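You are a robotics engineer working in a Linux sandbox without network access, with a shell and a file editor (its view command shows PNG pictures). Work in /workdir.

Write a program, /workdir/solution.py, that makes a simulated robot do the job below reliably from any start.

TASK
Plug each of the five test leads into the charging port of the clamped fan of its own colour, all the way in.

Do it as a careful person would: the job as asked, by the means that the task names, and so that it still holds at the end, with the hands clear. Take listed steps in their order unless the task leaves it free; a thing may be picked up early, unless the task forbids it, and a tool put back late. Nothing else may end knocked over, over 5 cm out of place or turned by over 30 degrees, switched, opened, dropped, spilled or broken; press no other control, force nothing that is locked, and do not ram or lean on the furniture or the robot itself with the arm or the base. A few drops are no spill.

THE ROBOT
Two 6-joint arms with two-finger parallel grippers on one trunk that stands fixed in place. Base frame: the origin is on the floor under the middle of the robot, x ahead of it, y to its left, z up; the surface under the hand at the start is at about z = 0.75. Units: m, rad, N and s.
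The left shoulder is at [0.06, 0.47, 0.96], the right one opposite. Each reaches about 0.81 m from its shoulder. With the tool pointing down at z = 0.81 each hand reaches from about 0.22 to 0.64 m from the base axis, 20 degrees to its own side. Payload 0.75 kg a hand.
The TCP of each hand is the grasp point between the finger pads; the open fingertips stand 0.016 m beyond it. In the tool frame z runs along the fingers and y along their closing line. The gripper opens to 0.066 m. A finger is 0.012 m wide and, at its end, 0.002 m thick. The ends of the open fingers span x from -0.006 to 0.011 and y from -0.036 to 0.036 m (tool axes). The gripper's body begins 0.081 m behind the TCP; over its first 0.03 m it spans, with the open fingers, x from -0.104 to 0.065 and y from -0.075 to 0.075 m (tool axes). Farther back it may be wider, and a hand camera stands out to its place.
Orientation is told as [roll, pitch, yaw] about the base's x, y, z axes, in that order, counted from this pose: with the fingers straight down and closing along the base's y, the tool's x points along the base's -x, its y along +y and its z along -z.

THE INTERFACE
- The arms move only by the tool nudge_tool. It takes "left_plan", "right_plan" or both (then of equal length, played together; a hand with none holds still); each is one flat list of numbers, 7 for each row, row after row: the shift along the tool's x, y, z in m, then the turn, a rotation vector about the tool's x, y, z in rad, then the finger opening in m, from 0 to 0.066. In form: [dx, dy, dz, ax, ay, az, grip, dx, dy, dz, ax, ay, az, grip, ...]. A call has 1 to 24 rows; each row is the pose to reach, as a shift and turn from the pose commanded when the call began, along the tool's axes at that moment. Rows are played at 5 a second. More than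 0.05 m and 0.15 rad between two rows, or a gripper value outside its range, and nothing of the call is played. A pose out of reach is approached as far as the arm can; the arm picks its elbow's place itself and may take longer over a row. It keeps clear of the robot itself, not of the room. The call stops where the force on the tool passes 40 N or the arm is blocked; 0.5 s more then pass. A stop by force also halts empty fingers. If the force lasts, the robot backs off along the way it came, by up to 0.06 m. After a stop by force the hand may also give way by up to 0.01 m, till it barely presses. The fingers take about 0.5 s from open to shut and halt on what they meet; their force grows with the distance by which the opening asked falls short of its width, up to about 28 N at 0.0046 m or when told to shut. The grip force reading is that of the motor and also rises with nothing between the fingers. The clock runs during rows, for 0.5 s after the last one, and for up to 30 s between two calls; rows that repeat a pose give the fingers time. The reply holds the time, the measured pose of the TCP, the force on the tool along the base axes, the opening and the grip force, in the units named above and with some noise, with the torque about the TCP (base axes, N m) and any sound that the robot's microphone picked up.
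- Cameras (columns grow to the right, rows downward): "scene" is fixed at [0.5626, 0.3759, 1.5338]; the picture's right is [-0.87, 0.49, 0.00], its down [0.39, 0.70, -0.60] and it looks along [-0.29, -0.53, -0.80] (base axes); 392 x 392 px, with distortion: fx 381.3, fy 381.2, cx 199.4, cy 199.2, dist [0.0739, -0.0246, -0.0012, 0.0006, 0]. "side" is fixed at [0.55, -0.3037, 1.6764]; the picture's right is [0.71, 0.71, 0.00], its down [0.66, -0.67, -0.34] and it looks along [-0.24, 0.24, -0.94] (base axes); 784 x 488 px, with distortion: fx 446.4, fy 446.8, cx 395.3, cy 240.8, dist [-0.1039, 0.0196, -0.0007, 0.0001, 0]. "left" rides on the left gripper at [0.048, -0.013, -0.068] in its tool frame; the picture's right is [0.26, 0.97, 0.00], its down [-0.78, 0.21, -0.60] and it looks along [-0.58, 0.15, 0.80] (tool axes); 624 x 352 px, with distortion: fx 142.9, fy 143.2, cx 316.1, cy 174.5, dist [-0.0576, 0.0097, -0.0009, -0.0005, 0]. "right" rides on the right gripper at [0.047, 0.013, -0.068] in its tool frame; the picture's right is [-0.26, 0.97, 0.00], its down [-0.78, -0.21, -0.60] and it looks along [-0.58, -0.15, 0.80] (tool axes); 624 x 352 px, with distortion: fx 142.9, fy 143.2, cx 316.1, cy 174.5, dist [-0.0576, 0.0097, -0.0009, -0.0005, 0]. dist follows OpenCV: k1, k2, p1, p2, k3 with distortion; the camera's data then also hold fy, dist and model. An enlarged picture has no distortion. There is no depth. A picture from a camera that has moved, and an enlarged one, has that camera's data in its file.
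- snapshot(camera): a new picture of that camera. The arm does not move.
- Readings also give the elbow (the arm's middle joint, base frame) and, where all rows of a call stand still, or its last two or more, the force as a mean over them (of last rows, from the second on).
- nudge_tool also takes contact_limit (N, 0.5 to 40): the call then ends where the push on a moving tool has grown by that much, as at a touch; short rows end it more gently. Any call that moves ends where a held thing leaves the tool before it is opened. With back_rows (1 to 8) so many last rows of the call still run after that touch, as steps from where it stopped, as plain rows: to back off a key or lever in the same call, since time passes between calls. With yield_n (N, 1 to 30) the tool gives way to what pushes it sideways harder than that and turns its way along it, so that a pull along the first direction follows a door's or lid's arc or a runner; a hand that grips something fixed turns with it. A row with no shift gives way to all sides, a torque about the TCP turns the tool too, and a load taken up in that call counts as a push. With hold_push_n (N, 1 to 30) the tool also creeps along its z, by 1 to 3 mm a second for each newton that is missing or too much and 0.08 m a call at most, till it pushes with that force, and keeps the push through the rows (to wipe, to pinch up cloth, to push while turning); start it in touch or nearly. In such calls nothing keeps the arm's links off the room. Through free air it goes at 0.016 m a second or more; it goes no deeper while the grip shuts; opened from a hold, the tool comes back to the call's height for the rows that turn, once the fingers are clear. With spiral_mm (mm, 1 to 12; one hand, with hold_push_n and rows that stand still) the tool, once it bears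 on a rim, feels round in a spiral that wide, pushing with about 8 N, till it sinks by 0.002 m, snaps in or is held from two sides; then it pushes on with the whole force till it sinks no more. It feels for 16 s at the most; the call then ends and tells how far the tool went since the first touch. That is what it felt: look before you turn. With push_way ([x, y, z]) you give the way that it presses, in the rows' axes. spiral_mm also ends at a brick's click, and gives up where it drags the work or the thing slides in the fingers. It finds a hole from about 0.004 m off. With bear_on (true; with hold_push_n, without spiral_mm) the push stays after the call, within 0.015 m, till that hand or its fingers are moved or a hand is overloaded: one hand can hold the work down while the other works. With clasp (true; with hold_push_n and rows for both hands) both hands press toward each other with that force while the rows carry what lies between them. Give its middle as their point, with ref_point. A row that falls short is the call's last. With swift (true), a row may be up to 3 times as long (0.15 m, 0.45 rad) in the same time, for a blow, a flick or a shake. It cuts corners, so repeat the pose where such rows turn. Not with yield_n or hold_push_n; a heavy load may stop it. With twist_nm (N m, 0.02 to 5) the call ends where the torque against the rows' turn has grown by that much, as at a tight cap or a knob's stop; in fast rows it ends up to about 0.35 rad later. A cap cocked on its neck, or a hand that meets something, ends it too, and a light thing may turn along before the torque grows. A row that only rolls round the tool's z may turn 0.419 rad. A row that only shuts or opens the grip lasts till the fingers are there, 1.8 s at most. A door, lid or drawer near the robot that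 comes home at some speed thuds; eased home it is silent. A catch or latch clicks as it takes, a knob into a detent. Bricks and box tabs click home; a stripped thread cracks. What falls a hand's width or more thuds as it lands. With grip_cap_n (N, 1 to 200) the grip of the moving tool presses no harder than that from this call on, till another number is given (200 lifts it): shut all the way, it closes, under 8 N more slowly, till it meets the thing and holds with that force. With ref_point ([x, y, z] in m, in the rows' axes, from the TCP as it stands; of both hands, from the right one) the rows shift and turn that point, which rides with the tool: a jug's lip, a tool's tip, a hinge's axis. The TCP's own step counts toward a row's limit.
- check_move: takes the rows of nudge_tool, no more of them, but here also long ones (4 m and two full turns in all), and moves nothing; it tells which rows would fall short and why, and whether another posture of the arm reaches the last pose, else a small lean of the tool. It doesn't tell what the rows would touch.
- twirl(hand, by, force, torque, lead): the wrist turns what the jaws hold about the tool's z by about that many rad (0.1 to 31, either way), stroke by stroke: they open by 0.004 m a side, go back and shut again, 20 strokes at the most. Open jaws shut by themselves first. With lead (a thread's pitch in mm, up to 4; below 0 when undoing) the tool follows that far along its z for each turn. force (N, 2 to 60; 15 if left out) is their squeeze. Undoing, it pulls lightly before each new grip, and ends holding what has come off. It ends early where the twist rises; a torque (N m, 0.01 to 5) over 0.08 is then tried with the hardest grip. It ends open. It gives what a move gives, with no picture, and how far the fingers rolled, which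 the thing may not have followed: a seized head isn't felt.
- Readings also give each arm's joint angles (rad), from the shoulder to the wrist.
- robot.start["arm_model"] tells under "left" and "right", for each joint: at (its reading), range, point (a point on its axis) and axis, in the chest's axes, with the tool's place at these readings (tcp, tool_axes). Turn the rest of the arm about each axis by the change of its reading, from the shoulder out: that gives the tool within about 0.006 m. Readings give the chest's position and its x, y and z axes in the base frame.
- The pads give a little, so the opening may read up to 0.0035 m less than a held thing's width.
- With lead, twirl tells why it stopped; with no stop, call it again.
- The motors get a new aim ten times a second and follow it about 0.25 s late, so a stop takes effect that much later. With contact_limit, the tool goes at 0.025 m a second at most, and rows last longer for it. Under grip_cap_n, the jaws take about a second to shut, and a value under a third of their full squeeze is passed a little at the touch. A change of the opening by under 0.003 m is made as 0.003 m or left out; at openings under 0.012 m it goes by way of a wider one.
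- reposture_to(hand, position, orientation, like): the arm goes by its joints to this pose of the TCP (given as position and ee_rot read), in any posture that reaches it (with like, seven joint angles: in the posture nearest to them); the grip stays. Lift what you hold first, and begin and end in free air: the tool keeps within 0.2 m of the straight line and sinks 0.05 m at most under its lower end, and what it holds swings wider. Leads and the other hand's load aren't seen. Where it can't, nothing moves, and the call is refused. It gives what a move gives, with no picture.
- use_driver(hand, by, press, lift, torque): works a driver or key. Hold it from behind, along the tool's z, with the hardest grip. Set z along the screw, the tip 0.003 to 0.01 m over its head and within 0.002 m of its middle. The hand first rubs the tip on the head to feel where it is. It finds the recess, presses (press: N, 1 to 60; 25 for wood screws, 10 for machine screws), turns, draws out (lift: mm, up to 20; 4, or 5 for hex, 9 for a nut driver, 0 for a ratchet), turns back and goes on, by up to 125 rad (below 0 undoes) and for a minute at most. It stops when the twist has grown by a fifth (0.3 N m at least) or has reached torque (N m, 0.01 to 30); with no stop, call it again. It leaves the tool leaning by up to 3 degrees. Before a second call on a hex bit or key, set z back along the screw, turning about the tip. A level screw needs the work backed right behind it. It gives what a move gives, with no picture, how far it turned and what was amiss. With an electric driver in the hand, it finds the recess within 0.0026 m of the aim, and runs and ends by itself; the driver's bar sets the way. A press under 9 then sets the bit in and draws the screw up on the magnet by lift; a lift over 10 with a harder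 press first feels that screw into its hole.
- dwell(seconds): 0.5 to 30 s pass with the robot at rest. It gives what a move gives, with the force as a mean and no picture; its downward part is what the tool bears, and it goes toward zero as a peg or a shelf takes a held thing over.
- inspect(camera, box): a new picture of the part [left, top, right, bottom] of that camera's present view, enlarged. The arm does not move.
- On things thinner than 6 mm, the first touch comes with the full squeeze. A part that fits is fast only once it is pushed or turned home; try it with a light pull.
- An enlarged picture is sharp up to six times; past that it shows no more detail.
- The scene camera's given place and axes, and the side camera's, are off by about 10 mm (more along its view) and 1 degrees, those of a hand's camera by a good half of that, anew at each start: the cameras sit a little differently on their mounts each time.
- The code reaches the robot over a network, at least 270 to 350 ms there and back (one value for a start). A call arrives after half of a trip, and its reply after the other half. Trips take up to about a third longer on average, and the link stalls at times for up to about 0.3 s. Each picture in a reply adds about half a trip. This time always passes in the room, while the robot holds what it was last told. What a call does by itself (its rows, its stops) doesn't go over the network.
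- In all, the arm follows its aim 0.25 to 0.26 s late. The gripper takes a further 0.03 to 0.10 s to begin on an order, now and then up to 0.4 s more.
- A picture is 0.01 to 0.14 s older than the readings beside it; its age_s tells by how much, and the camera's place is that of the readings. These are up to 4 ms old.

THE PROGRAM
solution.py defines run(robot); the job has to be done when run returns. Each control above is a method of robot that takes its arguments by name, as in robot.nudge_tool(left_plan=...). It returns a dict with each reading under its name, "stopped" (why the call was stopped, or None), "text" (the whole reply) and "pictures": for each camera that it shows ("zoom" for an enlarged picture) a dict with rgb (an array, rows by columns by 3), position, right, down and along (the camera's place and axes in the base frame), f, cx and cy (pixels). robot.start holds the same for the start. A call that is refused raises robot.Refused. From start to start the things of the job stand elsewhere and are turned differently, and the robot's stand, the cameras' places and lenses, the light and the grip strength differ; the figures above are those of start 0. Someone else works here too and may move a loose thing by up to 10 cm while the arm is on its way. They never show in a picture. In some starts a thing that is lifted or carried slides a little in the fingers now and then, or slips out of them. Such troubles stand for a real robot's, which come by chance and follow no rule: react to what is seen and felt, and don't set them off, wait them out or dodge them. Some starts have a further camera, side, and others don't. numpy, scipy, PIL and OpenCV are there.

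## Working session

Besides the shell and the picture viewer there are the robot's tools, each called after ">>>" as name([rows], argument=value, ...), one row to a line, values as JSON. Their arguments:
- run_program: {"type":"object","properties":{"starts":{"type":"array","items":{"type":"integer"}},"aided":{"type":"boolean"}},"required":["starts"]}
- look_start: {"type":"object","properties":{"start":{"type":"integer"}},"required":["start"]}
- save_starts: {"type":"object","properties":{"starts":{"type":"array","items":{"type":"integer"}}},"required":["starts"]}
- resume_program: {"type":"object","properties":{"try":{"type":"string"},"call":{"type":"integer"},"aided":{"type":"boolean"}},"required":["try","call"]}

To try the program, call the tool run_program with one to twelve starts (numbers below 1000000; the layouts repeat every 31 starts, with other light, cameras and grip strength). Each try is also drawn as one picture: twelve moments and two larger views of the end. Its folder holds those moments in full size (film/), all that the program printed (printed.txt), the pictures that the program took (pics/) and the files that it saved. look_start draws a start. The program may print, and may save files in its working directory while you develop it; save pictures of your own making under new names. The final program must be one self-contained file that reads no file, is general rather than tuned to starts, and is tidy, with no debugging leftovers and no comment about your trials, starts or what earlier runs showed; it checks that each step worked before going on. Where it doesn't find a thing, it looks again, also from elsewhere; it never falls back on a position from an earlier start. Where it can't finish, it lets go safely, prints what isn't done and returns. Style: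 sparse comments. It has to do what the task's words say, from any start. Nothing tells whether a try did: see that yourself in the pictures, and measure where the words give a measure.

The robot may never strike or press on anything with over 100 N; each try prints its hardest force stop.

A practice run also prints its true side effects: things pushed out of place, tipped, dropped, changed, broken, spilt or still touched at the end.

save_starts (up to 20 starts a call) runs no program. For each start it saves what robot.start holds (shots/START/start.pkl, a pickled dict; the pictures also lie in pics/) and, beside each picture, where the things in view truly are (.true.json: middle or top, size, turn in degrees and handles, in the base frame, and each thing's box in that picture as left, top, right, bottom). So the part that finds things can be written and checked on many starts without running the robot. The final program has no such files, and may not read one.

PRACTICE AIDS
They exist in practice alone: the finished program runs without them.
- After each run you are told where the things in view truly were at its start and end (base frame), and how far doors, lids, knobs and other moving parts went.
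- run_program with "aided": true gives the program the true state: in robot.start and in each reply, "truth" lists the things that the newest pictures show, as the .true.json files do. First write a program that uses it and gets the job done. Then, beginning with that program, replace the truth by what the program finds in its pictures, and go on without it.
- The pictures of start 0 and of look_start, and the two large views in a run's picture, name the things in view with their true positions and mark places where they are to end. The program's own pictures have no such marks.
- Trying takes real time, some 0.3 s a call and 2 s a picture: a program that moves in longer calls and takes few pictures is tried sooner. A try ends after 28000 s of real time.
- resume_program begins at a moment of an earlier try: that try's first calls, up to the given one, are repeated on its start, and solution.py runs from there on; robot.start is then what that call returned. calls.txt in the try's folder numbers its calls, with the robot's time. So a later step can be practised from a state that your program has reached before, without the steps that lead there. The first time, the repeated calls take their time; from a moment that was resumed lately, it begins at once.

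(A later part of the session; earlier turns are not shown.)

```bash
cd /workdir; cat src/a_geom.py src/b_arm.py src/c_port.py
```

```text
"""Plugs five coloured test leads into the charging ports of the clamped fans of the same colour."""
import contextlib
import copy
import itertools
import re

import cv2
import numpy as np
from scipy.optimize import linear_sum_assignment
from scipy.spatial.transform import Rotation

X, Y, Z = np.eye(3)
FINGERS_DOWN = np.diag([-1.0, 1.0, -1.0])
JOINTS = [0, 1, 3, 4, 5, 6]
STIFFNESS = np.array([75, 230, 170, 50, 120, 10.0])
PLAY = np.array([0.0043, 0.011, 0.006, 0.001, 0.0005, 0.003])
OPEN, RELEASE = 0.066, 0.028
REACH = 0.975
FINGERTIP = np.array([0.0025, 0, 0.016])
CAMERA_CORNER, PEDESTAL = (0.065, 0, -0.081), (0.182, 0.838)
PALM = [(x, y, -0.081) for x in np.linspace(-0.104, 0.065, 12) for y in np.linspace(-0.075, 0.075, 11)]
TABLE, CLEAR_HEIGHT = 0.75, 0.88
PITCH = -0.35

# Sizes of the equipment.
PORT_HALF, PORT_RIM = np.array([0.0048, 0.00185]), 0.00073
PORT_HEIGHT, PORT_PITCH = 0.0665, 0.08
MOUTH, ENTERED = 0.0003, 0.003
HANDLE = np.array([0.1, 0.042, 0.032])
TIP, TIP_CHAMFER = np.array([0.0065, 0.0083, 0.0026]), np.array([0.00186, 0.00084, 0.00084])
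BODY, BODY_ROUND = np.array([0.024, 0.0125, 0.0085]), 0.002
RELIEF = 0.007
PLUG_MIDDLE = -(TIP[0] + BODY[0] / 2) * X
LYING = BODY[2] / 2 - PORT_HEIGHT
GROMMET, CORD = np.array([0.05, 0.02, -0.0585]), 0.225
SPOT_X = -0.056

# The bench mat's redness and blueness; the lowest and highest redness, blueness and brightness of each colour.
MAT = (-0.23, -0.125)
COLOURS = {"pink": [(0.1, -0.17, -0.7), (1.5, 0.17, 3)],
           "yellow": [(-0.07, -4, -0.6), (0.7, -0.28, 3)],
           "blue": [(-1.5, 0.11, -0.45), (-0.07, 1.5, 3)],
           "white": [(-0.1, -0.1, 0.2), (0.1, 0.1, 3)],
           "black": [(-0.11, -0.06, -1.8), (0.1, 0.16, 0.0)]}
TINTED = ("pink", "yellow", "blue")


# ---------------------------------------------------------------- geometry

def turn(vector):
    return cv2.Rodrigues(np.asarray(vector, float))[0]


def pose(rotation=np.eye(3), position=(0, 0, 0)):
    T = np.eye(4)
    T[:3, :3], T[:3, 3] = rotation, position
    return T


def twist(v):
    return pose(turn(v[3:6]), v[:3])


def inverse(T):
    return pose(T[:3, :3].T, -T[:3, :3].T @ T[:3, 3])


def apply(T, points):
    return np.asarray(points, float) @ T[:3, :3].T + T[:3, 3]


def difference(A, B):
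    """Shift and turn, in base axes, from pose A to pose B."""
    return np.r_[B[:3, 3] - A[:3, 3], Rotation.from_matrix(B[:3, :3] @ A[:3, :3].T).as_rotvec()]


def moved(T, step):
    return pose(turn(step[3:6]) @ T[:3, :3] if len(step) > 3 else T[:3, :3], T[:3, 3] + step[:3])


def heading(T):
    return np.arctan2(T[1, 0], T[0, 0])


def norm(v):
    return float(np.linalg.norm(v))


def attitude(pitch, yaw=0.0):
    return turn(yaw * Z) @ turn(pitch * Y) @ FINGERS_DOWN


def grid(*axes):
    return np.array(list(itertools.product(*axes)))


def span(reach, step):
    return np.arange(-round(reach / step), round(reach / step) + 1) * step


def fit(residuals, x, mean, sigma, rounds=5, soft=2.0):
    """Robust Gauss-Newton fit with a Gaussian prior. Returns the estimate and its covariance."""
    x, sigma = np.array(x, float), np.asarray(sigma, float)
    for _ in range(rounds):
        r = residuals(x)
        J = np.array([residuals(x + 1e-3 * step) - r for step in np.diag(sigma)]).T * 1e3
        weights = 1 / (1 + (r / soft) ** 2)
        information = J.T @ (weights[:, None] * J) + np.eye(len(x))
        x -= sigma * np.linalg.solve(information, J.T @ (weights * r) + (x - mean) / sigma)
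    return x, np.linalg.inv(information) * np.outer(sigma, sigma)


class View:
    """A picture, its lens, and the camera's pose as the motors read it."""

    def __init__(self, picture):
        self.rgb = np.asarray(picture["rgb"], np.float32)
        self.f = np.array([picture["f"], picture.get("fy", picture["f"])], float)
        self.c = np.array([picture["cx"], picture["cy"]], float)
        self.dist = picture.get("dist")
        axes = np.array([picture["right"], picture["down"], picture["along"]], float).T
        self.read = pose(Rotation.from_matrix(axes).as_matrix(), picture["position"])
        self.size = np.array(self.rgb.shape[1::-1])

    def project(self, points):
        """Pixels of points given in the camera's frame."""
        xy = points[..., :2] / np.maximum(points[..., 2:], 1e-4)
        if self.dist is not None:
            k1, k2, p1, p2 = self.dist[:4]
            x, y = xy[..., 0], xy[..., 1]
            r2 = np.minimum(x * x + y * y, 9.0)
            k = 1 + k1 * r2 + k2 * r2 * r2
            xy = np.stack([x * k + 2 * p1 * x * y + p2 * (r2 + 2 * x * x),
                           y * k + p1 * (r2 + 2 * y * y) + 2 * p2 * x * y], -1)
        return xy * self.f + self.c

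    def at(self, joints, width):
        """This lens with the arm in another posture."""
        view = copy.copy(self)
        view.joints, view.width = joints, width
        return view

    def holds(self, uv, margin=0):
        return np.all((uv >= margin) & (uv <= self.size - 1 - margin), -1)

    def sample(self, uv, image=None):
        uv = np.asarray(uv, np.float32)
        return cv2.remap(self.rgb if image is None else image, uv[..., 0], uv[..., 1], cv2.INTER_LINEAR,
                         borderMode=cv2.BORDER_REPLICATE)


def hull(uv):
    return cv2.convexHull(uv.astype(np.float32), returnPoints=False).ravel()


def depth_in(polygon, uv):
    """How far each pixel lies inside a convex polygon; negative outside."""
    edges = np.roll(polygon, -1, 0) - polygon
    normals = np.stack([-edges[:, 1], edges[:, 0]], 1) / (np.linalg.norm(edges, axis=1)[:, None] + 1e-9)
    normals *= np.sign(((polygon.mean(0) - polygon) * normals).sum(1))[:, None]
    return (uv @ normals.T - (polygon * normals).sum(1)).min(-1)


def outline(view, corners, spacing):
    """Points along the silhouette of a convex solid: mixing weights of its corners, and outward normals."""
    uv = view.project(corners)
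    ring = hull(uv)
    ends = np.roll(ring, -1)
    lengths = np.linalg.norm(uv[ends] - uv[ring], axis=1)
    stations = np.r_[0, np.cumsum(lengths)]
    along = np.arange(spacing / 2, stations[-1], spacing)
    edge = np.searchsorted(stations, along) - 1
    share = (along - stations[edge]) / lengths[edge]
    a, b = ring[edge], ends[edge]
    share = share / corners[b, 2] / (share / corners[b, 2] + (1 - share) / corners[a, 2])
    weights = np.zeros((len(along), len(corners)))
    weights[np.arange(len(along)), a] = 1 - share
    weights[np.arange(len(along)), b] = share
    tangents = (uv[b] - uv[a]) / lengths[edge, None]
    normals = np.stack([tangents[:, 1], -tangents[:, 0]], 1)
    normals *= np.sign(((uv[a] - uv[ring].mean(0)) * normals).sum(1))[:, None]
    return weights, normals


def profiles(view, image, uv, normals, reach, width=2):
    """Image values along each normal at half-pixel steps, averaged a little along the edge."""
    offsets = np.arange(-reach, reach + 0.01, 0.5)
    line = uv[:, None] + offsets[:, None] * normals[:, None]
    tangents = normals[:, None, ::-1] * [1, -1]
    return offsets, np.mean([view.sample(line + t * tangents, image) for t in range(-width, width + 1)], 0)


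def peaks(offsets, strength):
    """Sub-sample place and height of the highest value in each row."""
    rows = np.arange(len(strength))
    best = np.clip(strength.argmax(1), 1, len(offsets) - 2)
    left, mid, right = (strength[rows, best + k] for k in (-1, 0, 1))
    shift = np.clip(0.5 * (left - right) / np.minimum(left - 2 * mid + right, -1e-9), -1, 1)
    return offsets[best] + shift * (offsets[1] - offsets[0]), mid


# ---------------------------------------------------------------- arms

class Chain:
    """Kinematics of one arm."""

    def __init__(self, start, side):
        model = start["arm_model"][side]
        chest = np.array(start["chest position"], float)
        self.rest = np.array(model["at"])[JOINTS]
        self.points = np.array(model["point"])[JOINTS] + chest
        self.axes = np.array([axis / norm(axis) for axis in np.array(model["axis"])[JOINTS]])
        self.home = pose(Rotation.from_matrix(np.transpose(model["tool_axes"])).as_matrix(), model["tcp"] + chest)

    def stretch(self, tool):
        """The wrist's distance from the shoulder at this pose, as a share of the arm's full length."""
        shoulder, elbow, wrist = self.points[[1, 2, 4]]
        return norm(apply(tool @ inverse(self.home), wrist) - shoulder) / (norm(elbow - shoulder) + norm(wrist - elbow))

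    def links(self, joints):
        frames = [np.eye(4)]
        for axis, point, angle in zip(self.axes, self.points, joints - self.rest):
            R = turn(axis * angle)
            frames.append(frames[-1] @ pose(R, point - R @ point))
        return frames

    def tool(self, joints):
        return self.links(joints)[-1] @ self.home

    def jacobian(self, joints, point=(0, 0, 0)):
        """Motion of a point of the tool, and the tool's turn, for each joint."""
        frames = self.links(joints)
        axes = np.array([T[:3, :3] @ axis for T, axis in zip(frames, self.axes)])
        pivots = np.array([apply(T, p) for T, p in zip(frames, self.points)])
        return np.vstack([np.cross(axes, apply(frames[-1] @ self.home, point) - pivots).T, axes.T])

    def solve(self, target, joints):
        joints = np.array(joints, float)
        for _ in range(40):
            error = difference(self.tool(joints), target)
            if np.abs(error).max() < 1e-6:
                break
            J = self.jacobian(joints)
            step = np.linalg.solve(J.T @ J + 1e-7 * np.eye(6), J.T @ error)
            joints += step * min(1, 0.3 / np.abs(step).max())
        return joints


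class Arm:
    """An arm and its camera. `read` and `aim` are as the motors have them; all other poses are calibrated."""

    def __init__(self, robot, side):
        self.robot, self.side = robot, side
        self.sign = 1 if side == "left" else -1
        self.chain = Chain(robot.start, side)
        self.offsets = np.zeros(6)
        self.take(robot.start)
        self.aim, self.grip = self.read, OPEN
        self.followed, self.sag, self.load = self.joints, np.zeros(6), np.zeros(6)
        self.sounds = ""
        self.lens = View(robot.start["pictures"][side])
        self.mount = inverse(self.read) @ self.lens.read
        self.mounts_read = [self.mount]
        self.cast = colour_cast(self.lens.rgb)

    def take(self, reply):
        side = self.side
        self.read = pose(Rotation.from_euler("xyz", reply[side + "_ee_rot"]).as_matrix() @ FINGERS_DOWN,
                         reply[side + "_position"])
        self.joints = self.chain.solve(self.read, np.array(reply[side + "_joint angles"])[JOINTS])
        self.width = reply[side + "_width"]
        self.force = np.array(reply[side + "_wrist_force"], float)

    @property
    def tool(self):
        return self.chain.tool(self.joints + self.offsets)

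    def camera(self, view=None):
        return self.chain.tool((self.joints if view is None else view.joints) + self.offsets) @ self.mount

    def joints_for(self, target):
        return self.chain.solve(target, self.joints + self.offsets) - self.offsets

    def rows(self, aims):
        steps = [difference(np.eye(4), inverse(self.aim) @ T) for T in aims]
        return {self.side + "_plan": [float(x) for step in steps for x in (*step, self.grip)]}

    def play(self, aims, trust=1.0):
        """Commands the poses in turn, passing over any that are out of reach. False if the arm was stopped.

        Also tracks where play alone would leave the joints, and by how much they sag from there."""
        while aims:
            lead = self.path(aims[:1], 0.04)[:-1]
            part = (lead + aims)[:24]
            reply = self.robot.nudge_tool(**self.rows(part))
            self.take(reply)
            self.sounds += "".join(line for line in reply["text"].splitlines() if line.startswith("heard"))
            short = re.search(r"out of reach.*?row (\d+)", reply["text"])
            if short or reply["stopped"]:
                self.aim, self.followed, self.load = self.read, self.joints, np.zeros(6)
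            else:
                for self.aim in part[-5:]:
                    commanded = self.chain.solve(self.aim, self.joints)
                    self.followed = np.clip(self.followed, commanded - PLAY, commanded + PLAY)
                self.sag += trust * (self.followed - self.joints - self.load - self.sag)
            if reply["stopped"]:
                return False
            aims = aims[max(1, (int(short[1]) if short else 24) - len(lead)):]
        return True

    def path(self, aims, pace):
        poses, last = [], self.aim
        for aim in aims:
            step = difference(last, aim)
            count = int(max(norm(step[:3]) / pace, norm(step[3:]) / min(0.12, 8 * pace))) + 1
            poses += [moved(last, step * k / count) for k in range(1, count + 1)]
            last = aim
        return poses

    def go(self, *targets, pace=0.035, rest=0):
        poses = self.path([self.chain.tool(self.joints_for(T)) for T in targets], pace)
        return self.play(poses + poses[-1:] * rest)

    def steer(self, target):
        """One short, exact step."""
        goal = self.joints_for(target)
        aim = self.chain.tool(goal + self.sag + self.load + PLAY * np.clip((goal - self.joints) / 0.001, -1, 1))
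        poses = self.path([aim], 0.004)
        return self.play(poses + poses[-1:], 0.5)

    def add_push(self, point, way, newtons):
        """Makes the next steps push with a point of the tool, without bending the soft joints aside.

        Once the first joint is near its limit, further force goes straight away from the shoulder."""
        if abs(self.sag[0] + self.load[0]) > 0.098:
            way = (apply(self.tool, point) - self.chain.points[1]) * [1, 1, 0]
        self.load += self.chain.jacobian(self.joints + self.offsets, point)[:3].T @ way / norm(way) * newtons / STIFFNESS

    def relax(self):
        self.load = np.zeros(6)
        self.play(self.path([self.chain.tool(self.joints + self.sag)], 0.008), 0.0)

        self.grip = opening
        if not self.play([self.aim] * 2, 0.0):
            self.play([self.aim] * 2, 0.0)

    def look(self, at=None, zoom=6.0):
        """A picture; enlarged around the point `at` if one is given."""
        if at is None:
            reply = self.robot.snapshot(camera=self.side)
        else:
            half = self.lens.size / zoom / 2
            middle = np.clip(self.lens.project(apply(inverse(self.camera()), at)), half, self.lens.size - half)
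            corner = np.round(middle - half)
            box = np.r_[corner, np.minimum(corner + np.round(2 * half), self.lens.size)]
            reply = self.robot.inspect(camera=self.side, box=[int(edge) for edge in box])
        view = View(next(iter(reply["pictures"].values())))
        view.rgb = balanced(view.rgb, self.cast)
        self.mounts_read.append(inverse(self.read) @ view.read)
        mount = np.median(self.mounts_read, 0)
        mount[:3, :3] = Rotation.from_matrix(mount[:3, :3]).as_matrix()
        view.joints = self.chain.solve(view.read @ inverse(mount), self.joints)
        view.width = self.width
        return view


# ---------------------------------------------------------------- fingers

def finger(width, sign, length=0.03):
    """Corners of the end of a finger, in the tool's frame."""
    tip = np.array([[0.005, 0, 0], [-0.005, 0, 0], [0.005, 0.0016, 0], [-0.005, 0.0016, 0]])
    taper = np.array([[0.194, 0.096, -1], [-0.351, 0.096, -1], [0.194, 0.45, -1], [-0.351, 0.45, -1]])
    return (np.vstack([tip, tip + length * taper]) + FINGERTIP + [0, width / 2, 0]) * [1, sign, 1]


def finger_edges(view, mount, spacing):
    """Points of the fingertips' silhouettes in the tool's frame, and their normals in the picture."""
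    points, normals = [], []
    for sign in (-1, 1):
        corners = finger(view.width, sign)
        weights, outward = outline(view, apply(inverse(mount), corners), spacing)
        near_tip = (weights @ corners)[:, 2] > FINGERTIP[2] - 0.022
        points.append((weights @ corners)[near_tip])
        normals.append(outward[near_tip])
    return np.vstack(points), np.vstack(normals)


def fit_mount(views, nominal):
    """The camera's true place on the hand, from the fingers' outlines, and the share of them that fits."""
    images = [np.sqrt(view.rgb[..., 1]) for view in views]
    shifts = grid(span(0.01, 0.001), span(0.01, 0.001), span(0.021, 0.003))
    scores = np.zeros(len(shifts))
    for view, image in zip(views, images):
        points, normals = finger_edges(view, nominal, 10)
        uv = view.project(apply(inverse(nominal), points) - shifts[:, None])
        blurred = cv2.GaussianBlur(image, (0, 0), 2.5)
        step = view.sample(uv + 5 * normals, blurred) - view.sample(uv - 5 * normals, blurred)
        scores += (np.maximum(np.clip(step, 0, 1.5), np.clip(-step, 0, 1.0)) * view.holds(uv, 5)).sum(1)
    x = np.r_[shifts[scores.argmax()], 0, 0, 0]
    for reach in (10, 5, 3):
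        edges = []
        for view, image in zip(views, images):
            points, normals = finger_edges(view, nominal @ twist(x), 4)
            uv = view.project(apply(inverse(nominal @ twist(x)), points))
            offsets, values = profiles(view, cv2.GaussianBlur(image, (0, 0), 0.8), uv, normals, reach)
            slope = np.gradient(values, axis=1)
            found = uv + peaks(offsets, np.maximum(slope, -0.6 * slope))[0][:, None] * normals
            seen = view.holds(uv, reach)
            edges.append((view, points[seen], normals[seen], found[seen]))

        def residuals(x):
            T = inverse(nominal @ twist(x))
            return np.concatenate([((v.project(apply(T, p)) - uv) * n).sum(1) for v, p, n, uv in edges])

        x, _ = fit(residuals, x, 0, [0.004, 0.004, 0.008, 0.007, 0.007, 0.007], soft=reach / 4)
    return nominal @ twist(x), np.mean(np.abs(residuals(x)) < 1)


# ---------------------------------------------------------------- ports

def find_port(view, camera, centre, search):
    """The port near `centre` (both in the fixture's frame): its pixel, apparent scale and contrast, or None."""
    step = 0.00015 if search < 0.008 else 0.00025
    n = int((search + 0.008) / step)
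    ys, zs = np.meshgrid(*[np.arange(-n, n + 1) * step] * 2)
    to_camera = inverse(camera)
    uv = view.project(apply(to_camera, centre + ys[..., None] * Y + zs[..., None] * Z))
    grey = cv2.GaussianBlur(view.rgb.mean(2), (0, 0), 0.7)
    flat = view.sample(uv, grey)
    allowed = cv2.erode(view.holds(uv, 1).astype(np.uint8), np.ones((int(0.006 / step), int(0.012 / step)), np.uint8))
    allowed = (allowed > 0) & (np.hypot(ys, zs) <= search)
    best = (0.0,)
    for scale in (0.86, 0.93, 1.0, 1.07, 1.15) if search >= 0.008 else (1.0,):
        a, b = PORT_HALF * scale / step
        odd = lambda size: int(size / 2) * 2 + 1
        inner = np.log(cv2.blur(flat ** 2, (odd(1.8 * a), odd(1.5 * b))) ** 0.5 + 12)
        rim = PORT_RIM * scale / step
        level = np.log(cv2.blur(flat, (odd(1.8 * a), odd(0.6 * rim))) + 12)
        upright = np.log(cv2.blur(flat, (odd(0.6 * rim), odd(1.5 * b))) + 12)
        sides = [np.roll(level, s * round(b + rim / 2), 0) for s in (-1, 1)]
        sides += [np.roll(upright, s * round(a + rim / 2), 1) for s in (-1, 1)]
        score = np.where(allowed, 0.7 * np.min(sides, 0) + 0.3 * np.mean(sides, 0) - inner, 0)
        row, column = np.unravel_index(score.argmax(), score.shape)
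        best = max(best, (score[row, column], row, column, a, b))
    if best[0] < 0.42:
        return None
    score, row, column, a, b = best
    middle, half = np.array([column, row], float), np.array([a, b])
    for axis in (0, 1, 0, 1):
        lo, hi = np.round(middle[1 - axis] + np.array([-0.65, 0.65]) * half[1 - axis]).astype(int)
        slope = np.gradient((flat if axis == 0 else flat.T)[lo:hi + 1].mean(0))
        edges = []
        for sign in (-1, 1):
            near = round(middle[axis] + sign * half[axis]) + np.arange(-round(0.0007 / step), round(0.0005 / step) + 1)[::sign] * sign
            edges.append(peaks(near.astype(float), sign * slope[np.clip(near, 0, 2 * n)][None])[0][0])
        middle[axis], half[axis] = np.mean(edges), (edges[1] - edges[0]) / 2
    spot = centre + np.r_[0, (middle - n) * step]
    return view.project(apply(to_camera, spot)), half * step / PORT_HALF, score, spot
```

```bash
cd /workdir; cat src/d_survey.py src/e_plug.py src/f_find.py
```

```text
class Survey:
    """The row of ports as one arm sees it. Fitting it also calibrates that arm's joints and camera."""

    SIGMA = np.r_[0.02, 0.012, 0.012, 0.045, 0.035, 0.045, [0.0006] * 3, [0.002] * 3,
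                  0.05, 0.05, 0.0004, 0.08, [0.0003] * 15]

    def __init__(self, arm, overview, ports):
        self.arm, self.mount = arm, arm.mount
        self.x = self.prior = np.r_[np.zeros(12), ports.mean(0), np.zeros(16)]
        pixels = overview.project(apply(inverse(arm.camera(overview)), ports))
        self.sightings = [(overview, index, uv, 6.0) for index, uv in enumerate(pixels)]
        self.refit()

    @property
    def frame(self):
        """The fixture's frame: at the middle port, x into it, z up."""
        return pose(turn(self.x[15] * Z), self.x[12:15])

    def port(self, index, x=None):
        """A port's pose: x points into it, z up."""
        x = self.x if x is None else x
        offset = (index - 2) * PORT_PITCH * Y + x[16 + 3 * index:19 + 3 * index]
        return pose(turn(x[15] * Z), x[12:15]) @ pose(position=offset)

    def camera(self, view, x):
        return self.arm.chain.tool(view.joints + x[:6]) @ self.mount @ twist(x[6:12])

    def doubt(self, view, index):
        """How far from its expected place, within the fan's face, the port may appear in this view."""
        def seen(x):
            return apply(inverse(self.camera(view, x)), self.port(index, x)[:3, 3])

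        camera = inverse(self.port(index)) @ self.camera(view, self.x)

        def on_face(x):
            ray = camera[:3, :3] @ seen(x)
            return (camera[:3, 3] - ray * camera[0, 3] / ray[0])[1:]

        J = np.array([on_face(self.x + step) for step in 1e-6 * np.eye(len(self.x))]).T * 1e6
        return np.sqrt(np.linalg.eigvalsh(J @ self.covariance @ J.T).max())

    def hidden(self, view, index):
        camera = self.camera(view, self.x)
        rim = apply(self.port(index), [[0, y, z] for y in (-0.0065, 0, 0.0065) for z in (-0.003, 0.003)])
        uv = view.project(apply(inverse(camera), rim))
        return not (view.holds(uv) & clear_of(finger_shapes(view, self.arm.mount), uv, 0)).all()

    def sight(self, view, index):
        """Looks for a port in a view and takes it into the fit if it agrees with the rest."""
        if self.hidden(view, index):
            return False
        search = min(0.035, 0.0015 + 3 * self.doubt(view, index))
        found = find_port(view, inverse(self.port(index)) @ self.camera(view, self.x), np.zeros(3), search)
        if found is None:
            return False
        self.sightings.append((view, index, found[0], 1.0))
        self.refit()
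        return True

    def residuals(self, x):
        cameras = {id(view): inverse(self.camera(view, x)) for view, *_ in self.sightings}
        ports = [self.port(index, x)[:3, 3] for index in range(5)]
        return np.concatenate([(view.project(apply(cameras[id(view)], ports[index])) - uv) / noise
                               for view, index, uv, noise in self.sightings])

    def refit(self):
        self.x, self.covariance = fit(self.residuals, self.x, self.prior, self.SIGMA, 1, soft=1000)
        self.x, self.covariance = fit(self.residuals, self.x, self.prior, self.SIGMA, 2, soft=3)
        self.arm.offsets, self.arm.mount = self.x[:6], self.mount @ twist(self.x[6:12])

    def agreeing(self):
        """How many close sightings the fit explains."""
        return int(np.sum(np.linalg.norm(self.residuals(self.x).reshape(-1, 2)[5:], axis=1) < 3))


# ---------------------------------------------------------------- plugs
# A plug's frame lies in the middle of its metal end, x pointing out of it, z across its flat side.

def plug_at(rotation, middle):
    return pose(rotation, middle) @ pose(position=-PLUG_MIDDLE)


def lying_at(x, y, yaw=0.0):
    """The pose, in the fixture's frame, of a plug flat on the table with its middle at this place."""
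    return plug_at(turn(yaw * Z), (x, y, LYING))


def levelled(plug, share):
    """A plug's pose with only this share of its tilt."""
    roll, pitch, yaw = Rotation.from_matrix(plug[:3, :3]).as_euler("xyz")
    rotation = Rotation.from_euler("xyz", [np.clip(share * roll, -0.7, 0.7), share * pitch, yaw])
    return plug_at(rotation.as_matrix(), apply(plug, PLUG_MIDDLE))


def plug_parts():
    """Corners of the body, the metal tip and the strain relief."""
    signs = grid((-1, 1), (-1, 1), (-1, 1))
    octant = np.array([v for v in itertools.product(range(5), repeat=3) if sum(v) == 4])
    rounded = BODY / 2 - BODY_ROUND + BODY_ROUND * octant / np.linalg.norm(octant, axis=1)[:, None]
    body = (signs[:, None] * rounded).reshape(-1, 3) + PLUG_MIDDLE
    section = signs[:4] * (Y + Z)
    tip = np.vstack([section * TIP / 2 - TIP[0] * X, section * TIP / 2 - TIP_CHAMFER[0] * X,
                     section * (TIP / 2 - TIP_CHAMFER)])
    angles = np.arange(16) * np.pi / 8
    ring = np.c_[np.zeros(16), np.cos(angles), np.sin(angles)]
    relief = np.vstack([ring * 0.003, ring * 0.00225 - RELIEF * X]) - (TIP[0] + BODY[0]) * X
    return body, tip, relief


def plug_edges(view, T, spacing):
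    """Points of the visible outline of a plug at pose T in the camera's frame, and their normals in the picture."""
    parts = plug_parts()
    body, _, relief = (uv[hull(uv)] for uv in (view.project(apply(T, corners)) for corners in parts))
    edges = []
    for corners, cover in zip(parts, (relief, body, None)):
        weights, normals = outline(view, apply(T, corners), spacing)
        points = weights @ corners
        if cover is None:
            keep = weights[:, :16].any(1) & weights[:, 16:].any(1)
        else:
            keep = depth_in(cover, view.project(apply(T, points))) < -0.0004 * view.f[0] / T[2, 3]
        edges.append(np.c_[points, normals][keep])
    return np.hsplit(np.vstack(edges), [3])


def clear_of(shapes, uv, margin):
    clear = np.ones(uv.shape[:-1], bool)
    for shape in shapes:
        clear &= depth_in(shape, uv) < -margin
    return clear


def colour_mask(view, colour):
    return likeness(tones(view.rgb, np.median(view.rgb[..., 1])), colour)


def search_plug(view, T, trials, blockers, colour, blur=0.2):
    """Of the trial twists of a plug about its middle, the one whose outline best fits the edges and the colour."""
    scale = view.f[0] / T[2, 3] / 1000
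    image = cv2.GaussianBlur(np.dstack([np.sqrt(view.rgb), colour_mask(view, colour)]), (0, 0), blur * scale + 0.4)
    points, normals = plug_edges(view, T, 3.5 * blur * scale)
    turned = (points - PLUG_MIDDLE) @ Rotation.from_rotvec(trials[:, 3:]).as_matrix().transpose(0, 2, 1)
    uv = view.project(apply(T, turned + trials[:, None, :3] + PLUG_MIDDLE))
    gap = (1.75 * blur * scale + 0.5) * normals
    step = view.sample(uv - gap, image) - view.sample(uv + gap, image)
    score = np.minimum(np.linalg.norm(step[..., :3], axis=2), 2.0) + 2 * step[..., 3]
    usable = view.holds(uv, 2) & clear_of(blockers, uv, 0.2 * scale)
    best = trials[np.where(usable, score, 1.0).mean(1).argmax()]
    return T @ pose(position=PLUG_MIDDLE) @ twist(best) @ pose(position=-PLUG_MIDDLE)


def fit_plug(view, T, expected, sigma, blockers):
    """Fits a plug's outline, starting at T. Poses are in the camera's frame; sigma is in the plug's.

    Returns the pose and the share of the outline that was found."""
    image = cv2.GaussianBlur(np.sqrt(view.rgb), (0, 0), 0.8)
    scale = view.f[0] / T[2, 3] / 1000
    middle = pose(position=PLUG_MIDDLE)
    x = difference(np.eye(4), inverse(expected @ middle) @ T @ middle)
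    for reach in np.array([0.7, 0.5, 0.3, 0.2]) * scale + 1:
        points, normals = plug_edges(view, T, 0.2 * scale + 1)
        uv = view.project(apply(T, points))
        usable = view.holds(uv, reach) & clear_of(blockers, uv, 0.2 * scale)
        if usable.sum() < 20:
            return T, 0.0
        points, normals, uv = points[usable], normals[usable], uv[usable]
        offsets, values = profiles(view, image, uv, normals, round(reach))
        shift, strength = peaks(offsets, np.linalg.norm(np.gradient(values, axis=1), axis=2))
        found = uv + shift[:, None] * normals
        trust = np.clip(strength / 0.2, 0, 1)

        def residuals(x):
            uv = view.project(apply(expected @ middle @ twist(x), points - PLUG_MIDDLE))
            return ((uv - found) * normals).sum(1) * trust / 2

        x, _ = fit(residuals, x, 0, sigma, 3, soft=max(0.35, reach / 10))
        T = expected @ middle @ twist(x) @ inverse(middle)
    return T, float(np.mean((np.abs(residuals(x)) < 0.5 * trust) & (trust > 0.4)))


def finger_shapes(view, mount, signs=(-1, 1)):
    shapes = [view.project(apply(inverse(mount), finger(view.width, sign, 0.055))) for sign in signs]
    return [uv[hull(uv)] for uv in shapes]


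def plug_in_hand(view, mount, expected, colour):
    """The held plug's pose in the tool's frame, and the share of its outline that was found."""
    blockers = finger_shapes(view, mount, [np.sign(mount[1, 3])])
    T, sigma = inverse(mount) @ expected, [0.004, 0.0003, 0.002, 0.02, 0.15, 0.02]
    best, best_share = fit_plug(view, T, T, sigma, blockers)
    margin = 0.03
    for pitches in np.split(span(0.7, 0.1), 3):
        trials = grid(span(0.0105, 0.0007), [0], span(0.0045, 0.0009), [0], pitches, [0])
        found, share = fit_plug(view, search_plug(view, T, trials, blockers, colour), T, sigma, blockers)
        if share > best_share + margin:
            best, best_share, margin = found, share, 0.0
    return mount @ best, best_share


def plug_in_port(view, camera, mount, home, colour):
    """The pose of a plug that is in its port, straight or askew, and the share of its outline that was found."""
    fingers, expected = finger_shapes(view, mount), inverse(camera) @ home
    straight = grid(span(0.0035, 0.0005) - 0.002, span(0.001, 0.0005), [0], [0], [0], [0])
    T = search_plug(view, expected, straight, fingers, colour)
    T, share = fit_plug(view, T, expected, [0.003, 0.0005, 0.0003, 0.02, 0.03, 0.02], fingers)
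    if share < 0.6:
        askew = grid(span(0.0035, 0.0007) - 0.002, span(0.001, 0.001), [0], [0], span(0.2, 0.05), span(0.25, 0.025))
        askew[:, :3] += np.cross(askew[:, 3:], PLUG_MIDDLE)
        other = search_plug(view, expected, askew, fingers, colour)
        other, other_share = fit_plug(view, other, other, [0.003, 0.001, 0.001, 0.05, 0.05, 0.05], fingers)
        if other_share > share + 0.15:
            T, share = other, other_share
    return camera @ T, share


def body_colours(view, T):
    """How much of a plug's body has each colour. Glare counts for the tint that shows around it."""
    uv = view.project(apply(T, plug_parts()[0]))
    inside = cv2.fillConvexPoly(np.zeros(view.rgb.shape[:2], np.uint8), np.round(uv[hull(uv)]).astype(np.int32), 1)
    tone = tones(view.rgb[inside > 0], np.median(view.rgb[..., 1]))
    shares = {colour: likeness(tone, colour).sum() / (len(tone) + 1) for colour in COLOURS}
    tint = max(TINTED, key=shares.get)
    glare = shares["white"] * np.clip((shares[tint] - 0.05) / 0.15, 0, 1)
    shares[tint] += glare
    shares["white"] -= glare
    return shares


def plug_on_table(view, camera, mount, guess, colour):
    """A loose plug's pose near the guess, and the share of its outline that was found.

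    It may lie flat, be propped on a cord, or be held tilted by its own."""
    fingers, fits = finger_shapes(view, mount), []
    x, y, _ = apply(guess, PLUG_MIDDLE)
    rests = [(0, 0, [0]), (0, 0, [0.004, 0.01])]
    for roll, pitch in itertools.product((0, 0.5, -0.5, 1, -1), (0, 0.35, 0.7)):
        if roll or pitch:
            rests.append((roll, pitch, 0.002 * abs(roll) + 0.014 * pitch + np.array([0, 0.005])))
    for roll, pitch, heights in rests:
        flat = len(heights) == 1
        tilt = Rotation.from_euler("xyz", [roll, pitch, 0]).as_matrix()
        coarse = grid(span(0.014, 0.002), span(0.014, 0.002), heights, [0], [0], span(0.45, 0.15))
        coarse = np.hstack([coarse[:, :3] @ tilt, coarse[:, 3:] @ tilt])
        fine = grid(span(0.003, 0.00075), span(0.0015, 0.00075), span(0 if flat else 0.002, 0.002), [0], [0],
                    span(0.12, 0.06))
        sigma = [0.003, 0.003, 0.0005, 0.02, 0.02, 0.1] if flat else [0.003, 0.003, 0.003, 0.15, 0.12, 0.1]
        for end in (0, np.pi):
            T = inverse(camera) @ plug_at(turn((heading(guess) + end) * Z) @ tilt, (x, y, LYING))
            T = search_plug(view, search_plug(view, T, coarse, fingers, colour, 0.5), fine, fingers, colour)
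            for _ in range(1 if flat else 2):
                T, share = fit_plug(view, T, T, sigma, fingers)
            if flat or apply(camera @ T, PLUG_MIDDLE)[2] > LYING - 0.002:
                share *= min(1.0, 3 * body_colours(view, T)[colour] ** 2)
                fits.append((share - (0 if flat else 0.05), len(fits), T))
        if max(fits)[0] > 0.8:
            break
    share, _, T = max(fits)
    return camera @ T, share


# ---------------------------------------------------------------- colours and overviews

def tones(rgb, level):
    """Logarithmic redness, blueness and brightness against the given level."""
    red, green, blue = np.moveaxis(np.log(rgb + 10), -1, 0)
    return np.stack([red - green, blue - green, green - np.log(level + 10)], -1)


def colour_cast(rgb):
    """A camera's surplus of red, green and blue, judged by the green mat."""
    red, blue, bright = np.moveaxis(tones(cv2.blur(rgb, (3, 3)), np.median(rgb[..., 1])), -1, 0)
    mat = (red + blue < -0.15) & (red < -0.04) & (blue < 0.03) & (bright > -0.3)
    if mat.mean() < 0.05:
        return np.zeros(3)
    return np.clip([np.median(red[mat]) - MAT[0], 0, np.median(blue[mat]) - MAT[1]], -0.12, 0.12)


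def balanced(rgb, cast):
    """The picture without its cast; what is overexposed has none."""
    share = np.clip((255 - rgb.max(-1, keepdims=True)) / 40, 0, 1)
    return np.clip((rgb + 10) * np.exp(-cast * share) - 10, 0, 255).astype(np.float32)


def likeness(tone, colour):
    low, high = COLOURS[colour]
    inside = np.minimum(tone - low, high - tone) / [0.08, 0.08, 0.25]
    return np.clip(inside + 0.5, 0, 1).prod(-1).astype(np.float32)


def top_view(view, camera, xs, ys, height):
    """The picture laid onto a level plane (rows along x), and the pixel that each point came from."""
    points = np.stack(np.broadcast_arrays(xs[:, None], ys, height), -1)
    seen = apply(inverse(camera), points)
    uv = view.project(seen)
    uv[seen[..., 2] < 0.3 * np.linalg.norm(seen, axis=-1)] = -9
    return view.sample(uv), uv


def find_fans(view, camera):
    """The fans' colours from right to left and the rough places of their ports, or None."""
    step = 0.003
    xs, ys = np.arange(0.22, 0.72, step), np.arange(-0.42, 0.42, step)
    rgb, uv = top_view(view, camera, xs, ys, TABLE + PORT_HEIGHT + HANDLE[2] / 2)
    tone = tones(rgb, np.median(view.rgb[:view.size[1] // 3, :, 1]))
    maps = []
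    for colour in COLOURS:
        like = likeness(tone, colour) * view.holds(uv)
        handle = cv2.blur(like, (8, 13), anchor=(4, 0))
        ahead = np.maximum(cv2.blur(like, (8, 6), anchor=(4, 5)), 1.5 * cv2.blur(like, (8, 24), anchor=(4, 23)))
        flanks = (np.roll(handle, 13, 1) + np.roll(handle, -13, 1)) / 2
        maps.append(np.maximum(handle - 0.5 * np.roll(ahead, 4, 0) - 0.5 * flanks, 0))
    maps = np.array(maps)
    near = np.array([cv2.dilate(m, np.ones((3, 3), np.uint8)) for m in maps])
    best = (0.0,)
    for scale, yaw in itertools.product(np.arange(0.8, 1.25, 0.06), np.arange(-0.36, 0.37, 0.06)):
        places = np.round(np.outer(np.arange(-2, 3), [-np.sin(yaw), np.cos(yaw)]) * scale * PORT_PITCH / step).astype(int)
        stack = np.array([np.roll(near, -place, (1, 2)) for place in places])
        total = stack.max(0).sum(0) + stack.max(1).sum(0)
        middle = np.unravel_index(total.argmax(), total.shape)
        table = stack[:, :, middle[0], middle[1]]
        order = linear_sum_assignment(-table)[1]
        if table[range(5), order].sum() > best[0]:
            best = (table[range(5), order].sum(), table[range(5), order].min(), order, places + middle)
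    if best[0] == 0 or best[1] < 0.15:
        return None
    ports = []
    for index, (row, column) in zip(*best[2:]):
        rows, columns = np.indices(maps[index].shape)
        weights = maps[index] ** 6 * (np.hypot(rows - row, columns - column) < 6)
        ports.append([np.average(xs[rows], weights=weights), np.average(ys[columns], weights=weights),
                      TABLE + PORT_HEIGHT])
    return [list(COLOURS)[index] for index in best[2]], np.array(ports), best[1]


class TableMap:
    """The table in front of the fans, from above, in the fixture's frame."""

    STEP = 0.0015

    def __init__(self, view, camera, mount, filled):
        self.xs, self.ys = np.arange(-0.21, 0.1, self.STEP), np.arange(-0.36, 0.36, self.STEP)
        height = 0.005 - PORT_HEIGHT
        rgb, uv = top_view(view, camera, self.xs, self.ys, height)
        points = np.stack(np.broadcast_arrays(self.xs[:, None], self.ys, height), -1)
        rays = points - camera[:3, 3]
        at_face = camera[:3, 3] - rays * camera[0, 3] / np.maximum(rays[..., :1], 1e-3)
        behind_fans = (points[..., 0] > 0) & (at_face[..., 2] > -0.019) & (np.abs(at_face[..., 1]) < 0.24)
        in_box = (points[..., 0] > GROMMET[0] - 0.003) & (np.abs(points[..., 1]) < 0.23)
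        in_tool = rays @ camera[:3, :3] @ mount[:3, :3].T
        edge = FINGERTIP + 0.008 * X - mount[:3, 3]
        behind_hand = in_tool[..., 0] * edge[2] < in_tool[..., 2] * edge[0]
        steep = -rays[..., 2] > 0.55 * np.linalg.norm(rays, axis=-1)
        self.seen = view.holds(uv) & steep & ~(behind_fans | in_box | behind_hand)
        at_ports = camera[:3, 3] - rays * camera[2, 3] / rays[..., 2:]
        for index in filled:
            self.seen &= (at_ports[..., 0] < -0.027) | (np.abs(at_ports[..., 1] - (index - 2) * PORT_PITCH) > 0.01)
        work = self.seen & (points[..., 0] > -0.12) & (np.abs(points[..., 1]) < 0.25)
        level = np.median(rgb[work, 1]) if work.any() else 128
        tone = tones(rgb, level)
        self.like = {colour: likeness(tone, colour) * self.seen for colour in COLOURS}
        table = cv2.medianBlur(rgb[..., 1].astype(np.uint8), 31)
        bright, not_green = tones(rgb, table)[..., 2] - 0.06, tone[..., :2].max(-1) + 0.13
        glare = np.clip(np.minimum(bright, not_green) / 0.08, 0, 1) * self.seen
        self.light = np.max([glare] + [self.like[colour] for colour in TINTED], 0)

    def shapes(self, mask, count):
        """Patches of a plug's shape, best first, as (score, row, column, yaw)."""
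        yaws, scores = np.arange(-8, 8) * np.pi / 16, []
        for yaw in yaws:
            body, *flanks = (cv2.filter2D(mask, -1, self.strip(yaw, 0.011, half, offset))
                             for offset, half in ((0, 0.0052), (-0.0125, 0.003), (0.0125, 0.003)))
            scores.append(body - 0.5 * np.max(flanks, 0) - 0.5 * np.mean(flanks, 0))
        score, best = np.max(scores, 0) - 0.25 * (self.xs[:, None] < -0.14), np.argmax(scores, 0)
        for _ in range(count):
            row, column = np.unravel_index(score.argmax(), score.shape)
            if score[row, column] > 0.3:
                yield score[row, column], row, column, yaws[best[row, column]]
            cv2.circle(score, (int(column), int(row)), 14, 0, -1)

    def strip(self, yaw, length, width, offset=0.0):
        xs, ys = np.mgrid[-14:15, -14:15] * self.STEP
        along, across = xs * np.cos(yaw) + ys * np.sin(yaw), ys * np.cos(yaw) - xs * np.sin(yaw)
        inside = (np.abs(along) < length) & (np.abs(across - offset) < width)
        return inside / inside.sum()

    def plugs(self, colours):
        """Likely plugs of these colours, as (score, colour, pose); a plug's direction may be reversed.

        Glare can turn a coloured plug white, so white counts a little for the other light colours too."""
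        if "black" in colours:
            for score, row, column, yaw in self.shapes(self.like["black"], 4):
                yield score, "black", lying_at(self.xs[row], self.ys[column], yaw)
        for score, row, column, yaw in self.shapes(self.light, 7):
            white, *tints = (cv2.filter2D(self.like[colour], -1, self.strip(yaw, 0.015, 0.008))[row, column]
                             for colour in ("white", *TINTED))
            signs = np.r_[0.065 * white, np.add(tints, 0.02 * white)] / (sum(tints) + 0.06 * white + 0.005)
            for colour, sign in zip(("white", *TINTED), signs):
                if colour in colours:
                    yield score * np.sqrt(np.clip(sign, 0, 1)), colour, lying_at(self.xs[row], self.ys[column], yaw)

    def cords(self):
        """How much of each colour (rows) leaves each grommet (columns)."""
        rows = (self.xs > GROMMET[0] - 0.04) & (self.xs < GROMMET[0] - 0.008)
        return np.array([[self.like[colour][rows][:, np.abs(self.ys - grommet(index)[1]) < 0.008].max(1).mean()
                          for index in range(5)] for colour in COLOURS])


def grommet(index):
    return GROMMET + (index - 2) * PORT_PITCH * Y
```

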